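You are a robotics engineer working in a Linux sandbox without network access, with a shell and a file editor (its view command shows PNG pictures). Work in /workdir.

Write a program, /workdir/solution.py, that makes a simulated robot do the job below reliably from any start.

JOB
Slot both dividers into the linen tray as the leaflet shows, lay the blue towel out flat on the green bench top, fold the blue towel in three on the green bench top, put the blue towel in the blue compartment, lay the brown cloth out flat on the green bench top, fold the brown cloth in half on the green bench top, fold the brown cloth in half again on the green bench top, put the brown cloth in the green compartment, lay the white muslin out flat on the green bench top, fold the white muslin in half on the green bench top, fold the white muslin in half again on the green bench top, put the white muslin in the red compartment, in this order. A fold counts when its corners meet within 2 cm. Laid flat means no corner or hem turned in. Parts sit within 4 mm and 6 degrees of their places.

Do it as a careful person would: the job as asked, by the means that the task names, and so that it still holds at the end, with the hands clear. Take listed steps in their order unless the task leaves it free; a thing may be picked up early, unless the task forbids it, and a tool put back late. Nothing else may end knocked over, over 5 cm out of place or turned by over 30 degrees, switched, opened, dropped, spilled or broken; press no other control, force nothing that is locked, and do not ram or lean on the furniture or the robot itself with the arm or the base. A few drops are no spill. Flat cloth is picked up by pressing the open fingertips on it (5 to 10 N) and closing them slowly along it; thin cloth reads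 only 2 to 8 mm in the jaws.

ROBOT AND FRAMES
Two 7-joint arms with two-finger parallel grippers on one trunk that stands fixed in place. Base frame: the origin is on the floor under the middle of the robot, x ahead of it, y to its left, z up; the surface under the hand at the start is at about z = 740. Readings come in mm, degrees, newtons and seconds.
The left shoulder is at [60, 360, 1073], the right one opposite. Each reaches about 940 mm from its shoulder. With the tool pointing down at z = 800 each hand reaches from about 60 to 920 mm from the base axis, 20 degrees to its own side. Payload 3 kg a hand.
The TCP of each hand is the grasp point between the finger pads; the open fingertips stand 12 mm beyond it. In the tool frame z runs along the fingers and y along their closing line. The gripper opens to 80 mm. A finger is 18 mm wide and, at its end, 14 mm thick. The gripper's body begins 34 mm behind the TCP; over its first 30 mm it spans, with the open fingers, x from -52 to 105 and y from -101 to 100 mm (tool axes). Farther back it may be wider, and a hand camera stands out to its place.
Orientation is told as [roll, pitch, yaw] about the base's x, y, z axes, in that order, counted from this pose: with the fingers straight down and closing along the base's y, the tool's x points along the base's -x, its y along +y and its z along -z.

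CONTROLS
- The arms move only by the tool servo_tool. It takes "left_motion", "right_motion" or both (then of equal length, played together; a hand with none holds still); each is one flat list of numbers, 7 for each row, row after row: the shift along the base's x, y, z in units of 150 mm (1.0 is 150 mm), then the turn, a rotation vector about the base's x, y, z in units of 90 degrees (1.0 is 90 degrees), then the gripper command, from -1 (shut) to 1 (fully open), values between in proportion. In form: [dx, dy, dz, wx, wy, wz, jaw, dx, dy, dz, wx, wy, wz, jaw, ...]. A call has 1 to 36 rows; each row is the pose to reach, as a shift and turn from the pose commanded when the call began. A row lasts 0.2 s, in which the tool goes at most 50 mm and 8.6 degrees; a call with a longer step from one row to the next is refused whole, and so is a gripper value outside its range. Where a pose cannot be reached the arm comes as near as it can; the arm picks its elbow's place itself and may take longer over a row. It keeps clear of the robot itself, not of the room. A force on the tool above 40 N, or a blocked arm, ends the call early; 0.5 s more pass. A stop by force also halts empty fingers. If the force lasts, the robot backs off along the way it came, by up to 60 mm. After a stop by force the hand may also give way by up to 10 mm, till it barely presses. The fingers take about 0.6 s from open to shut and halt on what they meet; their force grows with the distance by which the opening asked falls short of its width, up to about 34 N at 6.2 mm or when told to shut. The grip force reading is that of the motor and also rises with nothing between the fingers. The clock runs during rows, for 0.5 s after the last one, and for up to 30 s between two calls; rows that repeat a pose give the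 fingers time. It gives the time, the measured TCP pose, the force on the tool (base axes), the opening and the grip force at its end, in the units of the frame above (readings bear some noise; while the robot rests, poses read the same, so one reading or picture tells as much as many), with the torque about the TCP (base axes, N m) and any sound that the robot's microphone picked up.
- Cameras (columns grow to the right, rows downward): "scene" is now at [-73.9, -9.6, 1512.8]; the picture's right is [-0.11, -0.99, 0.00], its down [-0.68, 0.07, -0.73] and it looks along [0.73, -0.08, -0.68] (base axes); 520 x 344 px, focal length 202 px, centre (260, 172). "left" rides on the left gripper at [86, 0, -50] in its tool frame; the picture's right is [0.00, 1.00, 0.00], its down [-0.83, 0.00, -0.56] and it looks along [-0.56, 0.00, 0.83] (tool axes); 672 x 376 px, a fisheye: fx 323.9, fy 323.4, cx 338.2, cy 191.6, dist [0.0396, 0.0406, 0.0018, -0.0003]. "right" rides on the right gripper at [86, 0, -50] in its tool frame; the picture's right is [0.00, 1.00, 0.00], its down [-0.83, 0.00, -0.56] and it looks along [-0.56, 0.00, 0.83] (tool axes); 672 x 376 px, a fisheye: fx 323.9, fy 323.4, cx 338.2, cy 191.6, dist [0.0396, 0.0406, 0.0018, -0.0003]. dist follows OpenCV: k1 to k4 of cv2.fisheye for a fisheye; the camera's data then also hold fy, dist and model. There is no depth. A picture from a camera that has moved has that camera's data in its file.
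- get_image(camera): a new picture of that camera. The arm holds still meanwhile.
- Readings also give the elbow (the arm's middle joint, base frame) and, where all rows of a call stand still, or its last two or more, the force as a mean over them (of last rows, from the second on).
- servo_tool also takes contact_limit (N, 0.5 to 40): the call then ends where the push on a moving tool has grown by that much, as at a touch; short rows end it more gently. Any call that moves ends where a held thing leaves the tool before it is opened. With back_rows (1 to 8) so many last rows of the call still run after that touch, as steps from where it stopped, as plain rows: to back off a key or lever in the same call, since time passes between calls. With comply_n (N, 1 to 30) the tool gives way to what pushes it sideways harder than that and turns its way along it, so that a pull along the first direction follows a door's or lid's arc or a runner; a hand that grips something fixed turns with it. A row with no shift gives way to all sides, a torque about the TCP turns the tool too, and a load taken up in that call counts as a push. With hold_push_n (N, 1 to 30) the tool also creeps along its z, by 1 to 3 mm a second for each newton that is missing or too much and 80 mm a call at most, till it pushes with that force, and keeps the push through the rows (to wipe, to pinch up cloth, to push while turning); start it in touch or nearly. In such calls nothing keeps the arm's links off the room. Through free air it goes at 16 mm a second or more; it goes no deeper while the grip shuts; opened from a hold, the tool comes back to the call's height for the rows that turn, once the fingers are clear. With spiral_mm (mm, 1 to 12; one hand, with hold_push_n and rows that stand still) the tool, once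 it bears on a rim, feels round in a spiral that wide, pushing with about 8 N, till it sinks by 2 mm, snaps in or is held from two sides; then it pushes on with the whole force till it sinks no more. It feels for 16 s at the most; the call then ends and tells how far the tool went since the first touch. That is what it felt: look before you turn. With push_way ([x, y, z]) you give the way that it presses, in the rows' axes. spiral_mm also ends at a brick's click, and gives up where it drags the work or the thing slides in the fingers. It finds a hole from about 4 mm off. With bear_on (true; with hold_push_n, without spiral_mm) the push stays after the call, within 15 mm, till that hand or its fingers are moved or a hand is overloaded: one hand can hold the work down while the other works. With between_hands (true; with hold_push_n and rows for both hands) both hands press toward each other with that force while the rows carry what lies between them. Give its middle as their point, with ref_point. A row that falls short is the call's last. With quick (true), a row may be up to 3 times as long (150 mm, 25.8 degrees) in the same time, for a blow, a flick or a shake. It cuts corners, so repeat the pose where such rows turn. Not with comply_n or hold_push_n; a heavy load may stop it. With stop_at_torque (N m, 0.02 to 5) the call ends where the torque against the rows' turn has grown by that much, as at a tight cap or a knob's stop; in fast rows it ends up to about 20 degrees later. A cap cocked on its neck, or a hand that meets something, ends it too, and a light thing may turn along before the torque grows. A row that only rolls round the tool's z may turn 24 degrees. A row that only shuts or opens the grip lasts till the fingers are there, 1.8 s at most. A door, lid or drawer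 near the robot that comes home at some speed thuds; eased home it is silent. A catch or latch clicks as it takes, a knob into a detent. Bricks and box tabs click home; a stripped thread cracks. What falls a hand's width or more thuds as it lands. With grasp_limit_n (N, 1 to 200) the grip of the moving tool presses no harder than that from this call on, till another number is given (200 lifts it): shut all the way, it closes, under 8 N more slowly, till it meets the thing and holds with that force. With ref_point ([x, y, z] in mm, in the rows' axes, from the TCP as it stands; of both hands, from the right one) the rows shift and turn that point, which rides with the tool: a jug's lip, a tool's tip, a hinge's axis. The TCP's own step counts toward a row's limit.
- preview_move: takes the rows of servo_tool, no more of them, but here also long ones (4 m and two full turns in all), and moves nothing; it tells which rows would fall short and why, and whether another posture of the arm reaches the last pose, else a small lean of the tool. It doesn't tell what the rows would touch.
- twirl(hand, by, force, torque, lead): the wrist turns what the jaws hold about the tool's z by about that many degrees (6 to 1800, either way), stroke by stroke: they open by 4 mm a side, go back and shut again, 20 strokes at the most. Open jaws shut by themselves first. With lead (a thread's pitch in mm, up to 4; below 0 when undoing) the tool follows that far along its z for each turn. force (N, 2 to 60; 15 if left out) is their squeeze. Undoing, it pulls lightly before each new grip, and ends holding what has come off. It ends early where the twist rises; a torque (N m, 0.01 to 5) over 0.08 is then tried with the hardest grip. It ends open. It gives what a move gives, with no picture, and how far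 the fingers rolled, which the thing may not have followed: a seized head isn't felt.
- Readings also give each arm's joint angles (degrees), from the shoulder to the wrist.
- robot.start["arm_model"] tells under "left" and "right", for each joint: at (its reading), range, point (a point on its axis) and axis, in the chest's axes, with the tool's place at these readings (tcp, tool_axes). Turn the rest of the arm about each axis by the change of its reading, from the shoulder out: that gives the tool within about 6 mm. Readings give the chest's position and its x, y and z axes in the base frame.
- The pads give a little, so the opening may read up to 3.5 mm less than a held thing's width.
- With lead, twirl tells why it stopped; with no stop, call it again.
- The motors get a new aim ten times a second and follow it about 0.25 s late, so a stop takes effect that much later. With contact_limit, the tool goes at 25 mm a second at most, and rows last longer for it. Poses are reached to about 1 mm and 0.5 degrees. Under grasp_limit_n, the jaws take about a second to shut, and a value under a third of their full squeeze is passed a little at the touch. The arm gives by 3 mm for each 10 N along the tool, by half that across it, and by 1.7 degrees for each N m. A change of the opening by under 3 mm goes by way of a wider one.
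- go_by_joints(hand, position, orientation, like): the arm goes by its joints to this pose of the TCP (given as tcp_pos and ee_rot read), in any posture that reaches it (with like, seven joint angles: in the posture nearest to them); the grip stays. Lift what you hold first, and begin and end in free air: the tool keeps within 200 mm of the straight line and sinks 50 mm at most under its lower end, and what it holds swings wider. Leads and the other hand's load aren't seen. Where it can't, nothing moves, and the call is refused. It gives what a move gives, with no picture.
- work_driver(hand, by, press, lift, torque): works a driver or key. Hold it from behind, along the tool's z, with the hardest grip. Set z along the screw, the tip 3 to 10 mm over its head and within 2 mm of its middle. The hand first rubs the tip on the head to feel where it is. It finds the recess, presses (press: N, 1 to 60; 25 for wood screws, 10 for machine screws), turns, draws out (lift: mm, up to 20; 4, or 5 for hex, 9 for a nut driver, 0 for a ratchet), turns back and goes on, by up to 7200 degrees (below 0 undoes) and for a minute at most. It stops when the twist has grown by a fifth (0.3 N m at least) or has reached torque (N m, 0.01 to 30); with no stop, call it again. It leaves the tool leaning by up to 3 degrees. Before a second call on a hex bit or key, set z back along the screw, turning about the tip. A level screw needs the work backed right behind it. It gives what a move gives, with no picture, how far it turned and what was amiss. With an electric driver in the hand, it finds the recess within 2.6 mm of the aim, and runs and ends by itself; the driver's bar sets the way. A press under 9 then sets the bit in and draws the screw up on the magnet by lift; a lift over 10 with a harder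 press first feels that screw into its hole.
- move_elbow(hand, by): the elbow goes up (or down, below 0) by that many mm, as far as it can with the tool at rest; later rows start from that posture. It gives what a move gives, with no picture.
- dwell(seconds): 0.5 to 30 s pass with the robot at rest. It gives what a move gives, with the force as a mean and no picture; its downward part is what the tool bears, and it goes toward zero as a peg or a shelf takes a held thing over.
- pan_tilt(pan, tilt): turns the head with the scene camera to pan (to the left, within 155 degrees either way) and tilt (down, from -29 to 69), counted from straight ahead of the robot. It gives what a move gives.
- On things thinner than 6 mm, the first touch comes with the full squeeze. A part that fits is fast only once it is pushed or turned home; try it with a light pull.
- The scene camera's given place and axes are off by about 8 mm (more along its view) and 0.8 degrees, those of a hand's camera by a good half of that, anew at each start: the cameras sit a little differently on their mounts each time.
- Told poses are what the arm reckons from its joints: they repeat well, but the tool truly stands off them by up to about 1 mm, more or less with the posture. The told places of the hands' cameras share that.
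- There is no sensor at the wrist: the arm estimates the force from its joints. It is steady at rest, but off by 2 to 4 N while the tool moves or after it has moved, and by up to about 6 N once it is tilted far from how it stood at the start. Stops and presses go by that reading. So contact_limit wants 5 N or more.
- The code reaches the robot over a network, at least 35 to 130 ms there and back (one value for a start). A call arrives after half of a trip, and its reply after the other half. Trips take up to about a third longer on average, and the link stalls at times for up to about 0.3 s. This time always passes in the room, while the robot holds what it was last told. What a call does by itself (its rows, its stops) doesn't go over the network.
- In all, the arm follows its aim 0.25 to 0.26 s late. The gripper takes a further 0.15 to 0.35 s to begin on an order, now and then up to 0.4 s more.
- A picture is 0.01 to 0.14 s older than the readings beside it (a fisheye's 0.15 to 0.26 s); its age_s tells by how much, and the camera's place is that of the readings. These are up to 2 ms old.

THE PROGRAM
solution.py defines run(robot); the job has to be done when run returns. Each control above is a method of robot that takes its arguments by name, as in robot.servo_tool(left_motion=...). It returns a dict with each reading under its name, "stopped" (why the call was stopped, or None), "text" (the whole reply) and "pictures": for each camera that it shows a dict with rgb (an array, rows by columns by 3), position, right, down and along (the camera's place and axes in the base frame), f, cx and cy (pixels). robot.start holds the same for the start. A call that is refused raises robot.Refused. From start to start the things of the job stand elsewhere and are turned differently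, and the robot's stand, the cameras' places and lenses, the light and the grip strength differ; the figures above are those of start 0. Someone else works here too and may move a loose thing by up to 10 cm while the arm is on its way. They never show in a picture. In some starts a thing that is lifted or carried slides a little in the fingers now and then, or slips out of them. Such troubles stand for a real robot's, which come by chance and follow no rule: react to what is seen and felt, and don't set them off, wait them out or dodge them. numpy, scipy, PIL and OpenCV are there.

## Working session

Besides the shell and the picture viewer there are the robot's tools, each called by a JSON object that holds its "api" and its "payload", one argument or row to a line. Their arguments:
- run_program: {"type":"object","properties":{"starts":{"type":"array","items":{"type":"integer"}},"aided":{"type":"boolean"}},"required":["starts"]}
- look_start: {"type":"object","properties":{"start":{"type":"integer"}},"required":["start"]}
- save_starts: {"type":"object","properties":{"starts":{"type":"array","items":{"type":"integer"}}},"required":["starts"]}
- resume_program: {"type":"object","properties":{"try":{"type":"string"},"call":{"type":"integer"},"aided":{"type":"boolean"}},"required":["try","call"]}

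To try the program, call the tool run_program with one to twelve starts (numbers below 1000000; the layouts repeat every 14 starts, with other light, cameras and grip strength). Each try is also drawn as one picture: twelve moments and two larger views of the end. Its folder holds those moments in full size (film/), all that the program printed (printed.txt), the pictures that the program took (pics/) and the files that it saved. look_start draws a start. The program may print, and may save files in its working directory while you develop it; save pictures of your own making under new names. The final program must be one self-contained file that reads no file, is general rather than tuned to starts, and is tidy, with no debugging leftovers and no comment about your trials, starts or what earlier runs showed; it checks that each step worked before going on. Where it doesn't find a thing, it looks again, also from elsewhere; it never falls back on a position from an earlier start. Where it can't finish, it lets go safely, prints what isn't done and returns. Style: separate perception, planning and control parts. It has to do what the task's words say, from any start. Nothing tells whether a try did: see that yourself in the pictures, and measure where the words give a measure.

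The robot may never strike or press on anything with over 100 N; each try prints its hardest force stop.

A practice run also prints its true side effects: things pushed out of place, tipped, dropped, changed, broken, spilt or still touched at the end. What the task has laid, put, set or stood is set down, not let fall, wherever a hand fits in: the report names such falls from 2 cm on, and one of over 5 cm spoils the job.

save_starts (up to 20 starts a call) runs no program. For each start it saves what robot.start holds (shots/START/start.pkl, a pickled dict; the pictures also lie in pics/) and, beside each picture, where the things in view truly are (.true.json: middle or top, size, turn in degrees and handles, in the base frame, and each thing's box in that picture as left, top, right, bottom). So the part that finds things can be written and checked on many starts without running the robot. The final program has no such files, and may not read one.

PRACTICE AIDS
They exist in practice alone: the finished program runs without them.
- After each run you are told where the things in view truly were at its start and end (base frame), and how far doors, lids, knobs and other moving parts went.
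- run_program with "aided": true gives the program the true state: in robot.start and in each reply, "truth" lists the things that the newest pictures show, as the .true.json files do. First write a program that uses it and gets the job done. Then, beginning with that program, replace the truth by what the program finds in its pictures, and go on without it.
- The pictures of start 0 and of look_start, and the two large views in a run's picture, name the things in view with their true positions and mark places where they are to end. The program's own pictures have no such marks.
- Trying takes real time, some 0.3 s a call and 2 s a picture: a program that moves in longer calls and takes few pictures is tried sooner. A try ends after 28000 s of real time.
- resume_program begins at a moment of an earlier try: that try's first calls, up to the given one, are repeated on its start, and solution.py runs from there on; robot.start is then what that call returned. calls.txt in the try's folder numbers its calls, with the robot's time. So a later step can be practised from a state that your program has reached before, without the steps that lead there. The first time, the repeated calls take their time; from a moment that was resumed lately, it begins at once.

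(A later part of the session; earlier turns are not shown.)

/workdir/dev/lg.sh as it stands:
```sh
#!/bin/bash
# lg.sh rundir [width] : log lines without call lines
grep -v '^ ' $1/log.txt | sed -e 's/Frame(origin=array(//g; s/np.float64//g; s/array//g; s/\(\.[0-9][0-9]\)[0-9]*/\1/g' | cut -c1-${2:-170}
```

```bash
cd /workdir; for i in 0 1 2; do echo "=== $i"; dev/lg.sh runs/023_start$i 200 | grep -v 'tips\|rough\|fine\|tray\|survey' | sed 's/gaps.*wavy/wavy/' ; done
```

```text
=== 0
[  0     0s w    0] LAYOUT 0 True 180.0
[ 25    35s w   53] entered [ 2.6  0.3 12.4]
[ 26    36s w   55] sunk [ 5.4  0.2 32. ]
[ 28    41s w   64] SETBACK the long divider did not find its slots
[ 44    68s w  102] entered [ 2.6  0.4 11.9]
[ 45    69s w  105] sunk [ 4.8 -0.4 19.5]
[ 47    74s w  112] SETBACK the long divider did not find its slots
[ 63   101s w  149] entered [-0.2  0.3 -0.1]
[ 64   103s w  152] sunk [3.7 0.1 0. ]
[ 69   110s w  159] SEATED {'centre': [782.0, -573.0, 767.0], 'yaw': -90.0, 'tilt': 0}
[ 81   132s w  190] entered [0.2 0.3 0.3]
[ 82   134s w  193] sunk [ 0.9 -3.2  2.1]
[ 86   139s w  198] SEATED {'centre': [781.0, -485.0, 767.0], 'yaw': 0.0, 'tilt': 0}
[ 89   141s w  203] LOOK brown area 0.33 [742.1  70.6] yaw -1.9 [167.6 168.5 231.8 152.5] wavy 58 ([[823, 69, 741], [734, 164, 767], [641, 83, 741], [829, -28, 741]], 0.35, 
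[ 94   153s w  228] pinch {'left': (3.0, ([743.8,  50. , 758.3]), 0, 0)}
[103   164s w  258] LOOK brown area 0.24 [890.4 285.7] yaw 16.8 [ 58.4 183.6 148.4 200.5] wavy 20 ([[918, 277, 749], [870, 258, 740], [783, 309, 741], [900, 226, 743]], 0.22
[106   166s w  262] LOOK blue area 0.23 [ 664.7 -184.8] yaw -0.7 [221.1 180.8 224.6 175.9] wavy 73 ([[754, -91, 752], [655, -137, 741], [665, -208, 794], [711, -249, 741]], 
[106   166s w  262] ACT 0.35 ('turn', 62)
[106   166s w  262] shove [ 18.  128.5] 62 right [ 682. -198.]
[114   179s w  293] LOOK blue area 0.27 [702.3 -84. ] yaw -10.4 [144.6 203.7 183.3 253.6] wavy 33 ([[651, 51, 751], [635, -65, 741], [709, -103, 772], [773, -87, 742]], 0.28
[115   179s w  293] ACT 0.27 ('pair', [0, None], -1.0)
[120   195s w  333] pinch {'left': (2.5, ([655.9,  30.5, 757.4]), -151, 0), 'right': (3.9, ([ 656.4, -153.7,  754.2]), 90, 0)}
[122   203s w  365] taut 370 True 589 [2.5, 3.9] ([[669, 124, 1174], [654, -49, 1024], [696, -203, 1144], [667, -180, 940]], 0.13, 1192.0)
[128   213s w  394] LOOK blue area 0.51 [670.  -86.5] yaw -1.5 [418.5 245.4 383.3 231.8] wavy 119 ([[569, 112, 741], [703, -61, 744], [597, -207, 746], [762, -198, 741]]
[128   213s w  394] shove [90.  0.] 0 right [ 714. -136.]
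[136   224s w  417] LOOK blue area 0.66 [719.5 -90.3] yaw 0.8 [402.2 280.2 411.9 282.2] wavy 117 ([[639, 113, 741], [717, -61, 741], [681, -211, 746], [820, -206, 744]],
[137   224s w  418] ACT 0.32 ('pair', [0, None], -1.0)
[141   231s w  435] pinch {'left': (2.8, ([643.7,  90.2, 754. ]), -147, 0), 'right': (2.3, ([ 608.5, -274.4,  754.1]), 115, 0)}
[143   237s w  464] taut 398 False 589 [2.8, 2.3] ([[668, 137, 1158], [654, -68, 1008], [699, -222, 1101], [647, -144, 955]], 0.12, 1186.0)
[149   247s w  512] LOOK blue area 0.48 [620.1 -89. ] yaw -0.0 [468.6 309.8 413.3   7.1] wavy 87 ([[571, 107, 741], [711, -73, 743], [674, -281, 742], [759, -137, 741]], 0.4
[149   247s w  512] shove [90.  0.] 0 right [ 750. -138.]
[157   258s w  541] LOOK blue area 0.49 [695.  -89.5] yaw 1.5 [509.3 345.8 407.6  34.7] wavy 83 ([[647, 110, 741], [792, -71, 741], [760, -280, 742], [848, -137, 741]], 
[158   258s w  541] ACT 0.31 ('pair', [None, None], -1.0)
[164   272s w  579] pinch {'left': (3.5, ([641.4,  57.8, 755.1]), -84, 0), 'right': (2.5, ([ 749.6, -306.4,  754.2]), 163, 0)}
[166   278s w  605] taut 434 False 589 [3.5, 2.5] ([[678, 206, 1163], [666, 43, 991], [681, -294, 1153], [641, -130, 1044]], 0.16, 1187.0)
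[172   288s w  640] LOOK blue area 0.42 [621.2 -72.3] yaw -2.2 [468.   76.3 483.9 198.7] wavy 84 ([[599, 168, 746], [739, 23, 746], [603, -284, 755], [670, -135, 741]], 
[173   288s w  641] ACT 0.72 ('pair', [1, None], 1.0)
[177   296s w  658] pinch {'left': (2.3, ([718.4,  20. , 753.9]), -118, 0), 'right': (3.5, ([ 575.7, -281.7,  754.9]), 18, 0)}
[179   301s w  679] taut 370 True 589 [2.3, 3.2] ([[649, 95, 906], [670, 128, 1159], [665, -231, 1176], [667, -70, 1114]], 0.15, 1185.0)
[185   311s w  706] LOOK blue area 0.43 [692.7 -91.4] yaw -1.0 [401.6 208.1 403.6 258.6] wavy 115 ([[831, 93, 741], [608, 121, 743], [559, -264, 753], [618, -72, 743]], 
[185   311s w  706] ACT 0.21 ('drag', 0)
[189   317s w  716] pinch {'left': (2.8, ([817.1,  75.9, 754.6]), -11, 5)}
[196   331s w  757] LOOK blue area 0.30 [693.2 -71.5] yaw 3.0 [434.3 118.2 433.4  70.1] wavy 36 ([[690, 148, 741], [695, 6, 741], [635, -275, 743], [689, -154, 741]], 0.31, 
[197   331s w  759] preview left hand would fall short: row 4, 5, 6, 7 (row 4: joint 7 at its end (1 is at the shoulder); short by 7.0 mm and 32.0 degrees; another posture of the arm reaches the last 
[198   331s w  759] ACT 0.42 ('pair', [None, 2], -1.0)
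[203   345s w  790] pinch {'left': (2.8, ([684. , 125.9, 755.2]), -102, 0), 'right': (2.5, ([ 664.2, -265.7,  755.3]), 59, 0)}
[205   351s w  811] taut 484 False 589 [2.8, 2.5] ([[671, 205, 1174], [655, 16, 1008], [669, -338, 1166], [646, -144, 1000]], 0.12, 1184.0)
[211   361s w  848] LOOK blue area 0.54 [635.6 -31.3] yaw -2.7 [507.1 249.2 522.2  98.6] wavy 93 ([[579, 212, 762], [748, 27, 741], [543, -292, 742], [736, -122, 741]], 
[211   361s w  848] shove [90.  0.] 0 right [694. -50.]
[219   372s w  869] LOOK blue area 0.55 [720.4 -35.7] yaw -7.3 [506.7 239.5 520.4 122.2] wavy 95 ([[667, 217, 757], [837, 27, 741], [616, -285, 742], [820, -123, 741]], 
[220   372s w  870] ACT 0.56 ('pair', [0, 1], 1.0)
[225   382s w  890] pinch {'left': (3.0, ([657.6, 191.1, 752.5]), -81, 0), 'right': (2.3, ([813. ,  27.5, 756.1]), 165, 28)}
[227   387s w  914] taut 236 True 499 [3.0, 2.3] ([[669, 76, 1167], [677, -199, 1152], [656, -124, 772], [647, -49, 873]], 0.09, 1188.0)
[233   398s w  952] LOOK blue area 0.47 [693.4 -56.4] yaw 0.0 [232.7 340.9 155.8 272.9] wavy 8 ([[526, 13, 599], [502, -216, 692], [866, -100, 742], [765, -52, 741]], 0.53, 760.
[233   398s w  952] shove [89.4  0. ] 0 right [760. -60.]
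[241   409s w  973] LOOK blue area 0.64 [735.6 -55.7] yaw 0.0 [254.3 411.9 154.9 366.2] wavy 4 ([[493, 39, 699], [544, -200, 756], [944, -114, 741], [846, -54, 741]], 0.7, 756.0
[241   409s w  973] shove [11.4  0. ] 0 right [840. -60.]
[251   423s w  992] LOOK blue area 0.66 [740.4 -55.7] yaw 0.0 [256.8 421.4 154.5 376.4] wavy 8 ([[495, 38, 709], [552, -199, 756], [953, -114, 741], [855, -54, 741]], 0.7, 7
[251   423s w  992] shove [1.6 0. ] 0 right [840. -22.]
[261   438s w 1014] LOOK blue area 0.66 [740.4 -54.9] yaw 0.0 [256.7 423.7 155.9 374. ] wavy 8 ([[495, 38, 709], [552, -199, 756], [953, -112, 741], [855, -53, 741]], 0.7, 7
[261   438s w 1014] ACT 0.18 ('drag', 1)
[265   445s w 1026] pinch {'right': (2.5, ([ 571.4, -175.4,  753.3]), 10, 0)}
[272   459s w 1068] LOOK blue area 0.60 [ 729.3 -112.1] yaw 32.5 [334.3 421.5 152.3 333.1] wavy 72 ([[640, -158, 747], [684, -349, 756], [642, -116, 741], [756, 55, 741]], 0
[272   459s w 1068] ACT 0.36 ('turn', 173)
[272   459s w 1068] shove [-16.7  64.6] 173 right [ 716. -134.]
[278   473s w 1114] TIMEUP
[278   473s w 1114] END
=== 1
[  0     0s w    0] LAYOUT 1 False 180.0
[ 25    36s w   63] entered [ 0.2 -0.2 -0.1]
[ 26    38s w   66] sunk [ 3.4 -0.2  0.4]
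[ 31    45s w   74] SEATED {'centre': [760.0, -474.0, 767.0], 'yaw': -90.0, 'tilt': 0}
[ 43    69s w  109] entered [ 0.4  0.6 -0.1]
[ 44    71s w  113] sunk [ 0.4 -3.   0.9]
[ 48    76s w  122] SEATED {'centre': [759.0, -387.0, 767.0], 'yaw': 0.0, 'tilt': 0}
[ 51    78s w  127] LOOK brown area 0.35 [737.3 157. ] yaw -18.7 [195.5 188.7 210.6  98. ] wavy 37 ([[821, 200, 741], [735, 267, 767], [635, 155, 741], [835, 87, 742]], 0.38
[ 55    89s w  149] pinch {'left': (2.6, ([726.3, 135.6, 759.1]), 0, 0)}
[ 64   101s w  181] LOOK brown area 0.22 [880.1 395.7] yaw -4.5 [130.5 167.6 101.1 158.4] wavy 23 ([[898, 451, 741], [804, 375, 741], [808, 422, 754], [909, 346, 741]], 0.21
[ 67   103s w  185] LOOK blue area 0.27 [710.3 -98.5] yaw 24.2 [214.9 163.1 237.4 200.8] wavy 74 ([[780, 25, 743], [694, -36, 741], [650, -92, 775], [830, -178, 741]], 0.29,
[ 67   103s w  185] ACT 0.53 ('turn', -73)
[ 67   103s w  185] shove [-22.1 109.2] -73 right [ 722. -110.]
[ 75   117s w  217] LOOK blue area 0.29 [681.2  10.6] yaw 20.3 [188.1 268.2 225.9 108.7] wavy 51 ([[828, 0, 742], [721, 51, 741], [682, 69, 765], [646, -125, 741]], 0.3, 799
[ 76   117s w  217] ACT 0.47 ('pair', [None, 3], -1.0)
[ 80   130s w  249] pinch {'left': (2.6, ([668.6, 104. , 756.5]), -156, 0), 'right': (3.1, ([655. , -97.3, 753.7]), 122, 0)}
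[ 82   137s w  269] taut 267 True 588 [2.6, 3.1] ([[688, -107, 799], [653, 159, 823], [693, 137, 1153], [668, -154, 1159]], 0.08, 1181.0)
[ 88   148s w  307] LOOK blue area 0.86 [757.8  15.5] yaw 4.7 [294.5 362.7 291.4 361.1] wavy 4 ([[951, -115, 742], [919, 177, 744], [617, 135, 743], [619, -153, 753]], 0.86, 758
[ 88   148s w  307] shove [34.9  2.9] 0 left [828.  30.]
[ 96   158s w  325] LOOK blue area 0.86 [761.7  17. ] yaw 3.9 [291.7 366.4 294.  357.7] wavy 5 ([[955, -114, 742], [923, 179, 744], [622, 135, 743], [622, -150, 752]], 0.86, 757
[ 96   158s w  325] shove [-34.9  -2.4] 0 right [612.   0.]
[104   168s w  344] LOOK blue area 0.86 [728.4  15.1] yaw 3.1 [293.  368.8 291.5 355.8] wavy 5 ([[922, -116, 741], [891, 176, 744], [587, 135, 743], [588, -152, 752]], 0.86, 758
[104   168s w  344] shove [35.3  0. ] 0 left [800.  28.]
[114   184s w  367] LOOK blue area 0.86 [762.   14.1] yaw 3.7 [290.9 365.7 293.4 358.8] wavy 4 ([[954, -119, 742], [925, 174, 744], [623, 134, 743], [620, -151, 752]], 0.86, 757
[115   184s w  367] ACT 0.45 ('pair', [None, None], -1.0)
[120   197s w  392] pinch {'left': (3.9, ([596.8, 127.9, 755.3]), -89, 0), 'right': (7.0, ([ 608.8, -128.8,  753.6]), 90, 0)}
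[122   202s w  411] taut 255 True 588 [3.9, 3.1] ([[672, -145, 829], [656, 145, 833], [679, 137, 1148], [670, -149, 1162]], 0.08, 1182.0)
[128   213s w  461] LOOK blue area 0.86 [736.9   1. ] yaw 0.8 [295.4 357.4 295.3 361.6] wavy 4 ([[916, -148, 741], [912, 147, 744], [601, 136, 743], [584, -146, 748]], 0.86, 765
[128   213s w  461] ACT 0.39 ('turn', 89)
[128   213s w  461] shove [-37.2  -1.3] 89 left [738.   2.]
[136   227s w  506] LOOK blue area 0.57 [707.2   3.5] yaw 28.6 [251.8 336.1 232.2 264.7] wavy 27 ([[893, 22, 742], [716, 192, 744], [600, 56, 745], [692, -192, 741]], 0.58, 
[137   227s w  507] ACT 0.54 ('pair', [1, None], -1.0)
[141   235s w  530] pinch {'left': (2.3, ([722.6, 168.4, 754.4]), -131, 0), 'right': (9.4, ([578.5,  38.8, 753.9]), 3, 0)}
[143   244s w  567] taut 333 False 588 [2.3, 2.6] ([[669, 200, 907], [670, 176, 1172], [669, -151, 1161], [707, -133, 898]], 0.09, 1185.0)
[149   254s w  606] LOOK blue area 0.85 [702.8   9.8] yaw 2.6 [360.3 288.6 362.2 292.8] wavy 23 ([[839, 196, 741], [552, 178, 745], [565, -146, 743], [839, -173, 769]], 0.84
[150   254s w  606] ACT 0.49 ('pair', [1, None], -1.0)
[154   262s w  623] pinch {'left': (2.3, ([570.7, 166.4, 754.2]), -101, 0), 'right': (3.4, ([ 584.9, -159.7,  754.1]), 96, 0)}
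[156   267s w  643] taut 329 False 588 [2.3, 3.4] ([[655, 195, 917], [669, 170, 1161], [667, -153, 1167], [709, -145, 914]], 0.09, 1184.0)
[162   278s w  676] LOOK blue area 0.87 [695.4   4.5] yaw 2.2 [360.7 288.6 374.9 293.4] wavy 7 ([[834, 192, 741], [549, 177, 741], [558, -143, 744], [838, -147, 748]], 0.86,
[162   278s w  676] shove [90.  0.] 0 left [734.   8.]
[170   289s w  696] LOOK blue area 0.83 [777.2   7.7] yaw 1.1 [333.7 280.  380.2 295.2] wavy 10 ([[921, 188, 741], [633, 175, 741], [631, -117, 743], [907, -150, 749]], 0.83
[171   289s w  696] ACT 0.48 ('pair', [1, None], -1.0)
[176   302s w  725] pinch {'left': (7.8, ([652.1, 160.5, 754. ]), -91, 0), 'right': (3.4, ([ 648.9, -139.4,  754.9]), 87, 0)}
[178   308s w  743] taut 329 False 588 [7.8, 3.4] ([[662, 188, 908], [667, 168, 1154], [667, -149, 1174], [703, -138, 913]], 0.07, 1188.0)
[184   318s w  772] LOOK blue area 0.87 [700.8   1. ] yaw 1.7 [360.1 286.5 370.6 297.2] wavy 9 ([[842, 186, 741], [557, 173, 741], [557, -149, 741], [839, -149, 745]], 0.87,
[184   318s w  772] shove [  0.9 -35. ] 0 right [ 704. -152.]
[192   329s w  790] LOOK blue area 0.88 [702.1 -30.4] yaw 0.5 [366.2 288.5 375.7 294.5] wavy 8 ([[848, 154, 741], [557, 150, 741], [557, -173, 741], [839, -182, 746]], 0.87,
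[192   329s w  790] shove [ 1.3 35. ] 0 left [702. 126.]
[200   340s w  809] LOOK blue area 0.87 [704.3   4.9] yaw 0.0 [367.3 287.6 373.4 292.5] wavy 5 ([[850, 187, 741], [558, 182, 741], [557, -139, 741], [840, -148, 745]], 0.87, 761
[200   340s w  809] ACT 0.49 ('turn', 89)
[200   340s w  809] shove [-4.6 -5.5] 89 left [704.   6.]
[208   355s w  849] LOOK blue area 0.58 [692.7  -4.8] yaw 36.9 [249.  268.  309.3 254.1] wavy 24 ([[703, 191, 741], [513, -24, 735], [631, -159, 741], [858, -9, 747]], 0.6, 
[209   355s w  850] ACT 0.56 ('pair', [0, None], -1.0)
[214   369s w  887] pinch {'left': (2.3, ([699.9, 165.4, 754.3]), -144, 0), 'right': (3.6, ([ 660.1, -164. ,  756.7]), 106, 0)}
[216   376s w  920] taut 450 False 588 [2.3, 3.6] ([[669, 240, 1171], [669, 37, 995], [669, -219, 1158], [685, -75, 979]], 0.14, 1182.0)
[222   387s w  952] LOOK blue area 0.52 [639.1  33.1] yaw -3.2 [457.  298.2 507.4  65.2] wavy 97 ([[564, 264, 741], [743, 56, 758], [541, -169, 763], [776, -50, 749]], 0
[222   387s w  952] shove [90.  0.] 0 left [706.   8.]
[230   398s w  975] LOOK blue area 0.53 [728.6  29.9] yaw -8.5 [457.2 315.8 519.3  67. ] wavy 105 ([[658, 273, 742], [833, 55, 758], [618, -162, 770], [861, -57, 749]], 
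[231   398s w  975] ACT 0.43 ('pair', [0, 1], 1.0)
[237   415s w 1010] pinch {'left': (3.4, ([675.1, 234. , 755.2]), -36, 0), 'right': (2.1, ([814. ,  59.3, 757. ]), 171, 40)}
[239   422s w 1032] taut 238 True 588 [3.4, 2.1] ([[679, 152, 1158], [669, -137, 1159], [678, -75, 779], [672, -8, 857]], 0.08, 1178.0)
[245   433s w 1071] LOOK blue area 0.68 [742.4   4.5] yaw -0.8 [258.4 373.4 211.9 345.9] wavy 27 ([[586, 148, 749], [560, -126, 755], [894, -80, 741], [841, 27, 742]], 0.68,
[246   433s w 1072] ACT 0.53 ('pair', [0, 1], -1.0)
[250   442s w 1092] pinch {'left': (3.1, ([580.5, 105.9, 755.1]), -114, 0), 'right': (3.4, ([ 583.4, -102.6,  753.6]), 84, 0)}
[252   447s w 1123] taut 222 False 588 [3.1, 3.4] ([[669, 153, 1182], [666, -133, 1178], [655, -123, 795], [615, 35, 837]], 0.07, 1184.0)
[258   458s w 1176] LOOK blue area 0.52 [699.8 -10.8] yaw 0.0 [236.  272.2 240.8 258. ] wavy 6 ([[539, 136, 745], [559, -131, 744], [719, -119, 741], [729, 56, 746]], 0.53, 767.
[259   458s w 1177] ACT 0.59 ('pair', [None, None], 1.0)
[264   476s w 1237] pinch {'left': (2.9, ([805.7,  93.1, 756.6]), -80, 0), 'right': (3.1, ([ 814.4, -106.5,  755.7]), 85, 2)}
[266   481s w 1257] taut 201 False 588 [2.9, 3.1] ([[666, 141, 881], [653, -131, 907], [664, -105, 1067], [668, 63, 1080]], 0.08, 1179.0)
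[269   488s w 1290] TIMEUP
[269   488s w 1290] END
=== 2
[  0     0s w    0] LAYOUT 2 True 0.0
[ 25    35s w   58] entered [0.8 0.6 0.2]
[ 26    37s w   61] sunk [3.2 0.1 0.4]
[ 31    44s w   71] SETBACK the long divider does not sit in its slots
[ 40    53s w   86] SETBACK the long divider is no longer where it was
[ 49    64s w  106] SETBACK the long divider is no longer where it was
[ 58    75s w  125] SETBACK the long divider is no longer where it was
[ 67    86s w  144] SETBACK the long divider is no longer where it was
[ 82   113s w  185] entered [0.7 0.7 0. ]
[ 83   115s w  187] sunk [ 0.1 -3.   1.9]
[ 87   120s w  194] SEATED {'centre': [760.0, -486.0, 767.0], 'yaw': 0.0, 'tilt': 0}
[ 90   122s w  199] LOOK brown area 0.36 [776.5  73. ] yaw 4.6 [183.1 195.2 216.4 140.4] wavy 79 ([[876, 143, 741], [755, 180, 768], [690, 69, 741], [893, -3, 742]], 0.38, 7
[ 95   134s w  221] pinch {'left': (2.2, ([765.8, 150. , 761.8]), 0, 0)}
[104   145s w  255] LOOK brown area 0.15 [899.7 236.3] yaw -8.9 [136.   46.6 136.6 157.8] wavy 25 ([[974, 214, 741], [861, 327, 760], [886, 311, 749], [847, 259, 742]], 0.16
[107   146s w  259] LOOK blue area 0.28 [ 663.4 -183.2] yaw -4.1 [223.9 199.5 244.4 150.9] wavy 68 ([[741, -86, 741], [646, -120, 741], [622, -197, 794], [769, -284, 741]], 
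[108   146s w  260] ACT 0.53 ('pair', [0, 3], 1.0)
[113   160s w  295] pinch {'left': (4.0, ([ 719.3, -101.1,  761.1]), -89, 8), 'right': (2.5, ([ 746.5, -268.2,  754.1]), 107, 0)}
[115   168s w  330] taut 319 False 588 [4.0, 2.5] ([[701, 117, 1136], [623, 101, 1072], [650, -121, 935], [674, -254, 1160]], 0.16, 1178.0)
[121   179s w  375] LOOK blue area 0.32 [595.2 -38.8] yaw 27.0 [293.1 211.1 299.1 180.2] wavy 96 ([[639, 108, 773], [591, 70, 741], [735, -137, 741], [606, -217, 741]], 
[121   179s w  375] ACT 0.53 ('turn', 59)
[121   179s w  375] shove [ 65.4 -14.4] 59 right [634. -56.]
[129   190s w  403] LOOK blue area 0.32 [664.7 -60.6] yaw -25.4 [ 43.5 352.1 213.5 295.7] wavy 37 ([[604, 63, 763], [571, 4, 741], [815, -71, 741], [797, -209, 741]], 0.34, 
[130   190s w  404] ACT 0.36 ('pair', [0, None], -1.0)
[135   204s w  441] pinch {'left': (4.8, ([587.4,  40.9, 758.3]), -157, 0), 'right': (2.5, ([ 773.6, -209.3,  755.1]), 145, 0)}
[137   209s w  476] taut 344 False 588 [4.5, 2.5] ([[669, 142, 1174], [651, 89, 1122], [701, -190, 943], [680, -259, 1150]], 0.17, 1185.0)
[143   221s w  545] LOOK blue area 0.48 [636.7 -38.6] yaw 0.4 [375.4 282.1 376.1  51.6] wavy 23 ([[596, 143, 762], [566, 115, 741], [799, -173, 741], [618, -245, 742]], 0.49
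[143   221s w  545] ACT 0.58 ('turn', 70)
[143   221s w  545] shove [52.3  7.5] 70 right [648. -78.]
[151   234s w  588] LOOK blue area 0.44 [679.  -60.7] yaw -18.5 [ 77.3 344.  270.1 328.8] wavy 38 ([[582, 81, 773], [558, 61, 741], [867, -13, 741], [805, -198, 742]], 0.45,
[152   234s w  589] ACT 0.44 ('pair', [None, None], -1.0)
[157   247s w  634] pinch {'left': (3.5, ([579.7,  56.6, 758.3]), -156, 0), 'right': (2.8, ([ 780.9, -211.3,  755.8]), 153, 0)}
[159   252s w  657] taut 344 False 588 [3.2, 2.5] ([[664, 101, 1190], [669, 114, 1003], [658, -263, 952], [681, -257, 1149]], 0.14, 1190.0)
[165   266s w  705] LOOK blue area 0.60 [671.6 -75.8] yaw -3.9 [354.5 212.2 384.8 195.8] wavy 35 ([[545, 102, 759], [728, 119, 742], [732, -260, 741], [606, -253, 743]], 0.6
[165   266s w  705] ACT 0.42 ('turn', -87)
[165   266s w  705] shove [30.6 10.7] -87 right [670. -80.]
[173   279s w  732] LOOK blue area 0.50 [706.8 -70.6] yaw -45.9 [315.7 218.5 325.7 161.5] wavy 21 ([[735, 137, 757], [861, 12, 742], [655, -237, 741], [568, -147, 743]], 0.5
[173   279s w  732] ACT 0.22 ('drag', 1)
[178   289s w  748] pinch {'left': (9.0, ([835.9,   3.1, 756.1]), -219, 25)}
[186   305s w  791] LOOK blue area 0.42 [675.8 -67.2] yaw -12.3 [393.4 211.  398.2 102.8] wavy 60 ([[720, 29, 741], [688, 140, 741], [760, -222, 747], [656, -266, 741]], 0.4
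[187   305s w  792] ACT 0.47 ('pair', [1, 2], 1.0)
[191   311s w  805] pinch {'left': (2.0, ([681.1, 124.7, 754.4]), -71, 0), 'right': (4.2, ([ 738. , -188. ,  754.1]), 88, 0)}
[193   317s w  827] taut 352 True 588 [2.0, 4.2] ([[673, 122, 925], [682, 136, 1160], [671, -274, 1168], [697, -247, 959]], 0.12, 1181.0)
[199   327s w  859] LOOK blue area 0.74 [680.7 -67.6] yaw -2.7 [375.3 223.1 415.9 241. ] wavy 30 ([[806, 123, 748], [608, 132, 744], [596, -272, 741], [762, -286, 744]], 0.7
[200   327s w  859] ACT 0.7 ('pair', [None, 2], -1.0)
[205   340s w  900] pinch {'left': (7.5, ([595.6, 118.7, 756.7]), -99, 0), 'right': (3.5, ([ 586.7, -238.2,  754.6]), 124, 0)}
[207   345s w  924] taut 360 True 498 [3.0, 3.5] ([[645, 117, 945], [670, 128, 1163], [685, -283, 1173], [665, -290, 993]], 0.15, 1190.0)
[219   359s w  975] GIVEUP it is not to be seen on the bench
[219   359s w  975] END
```

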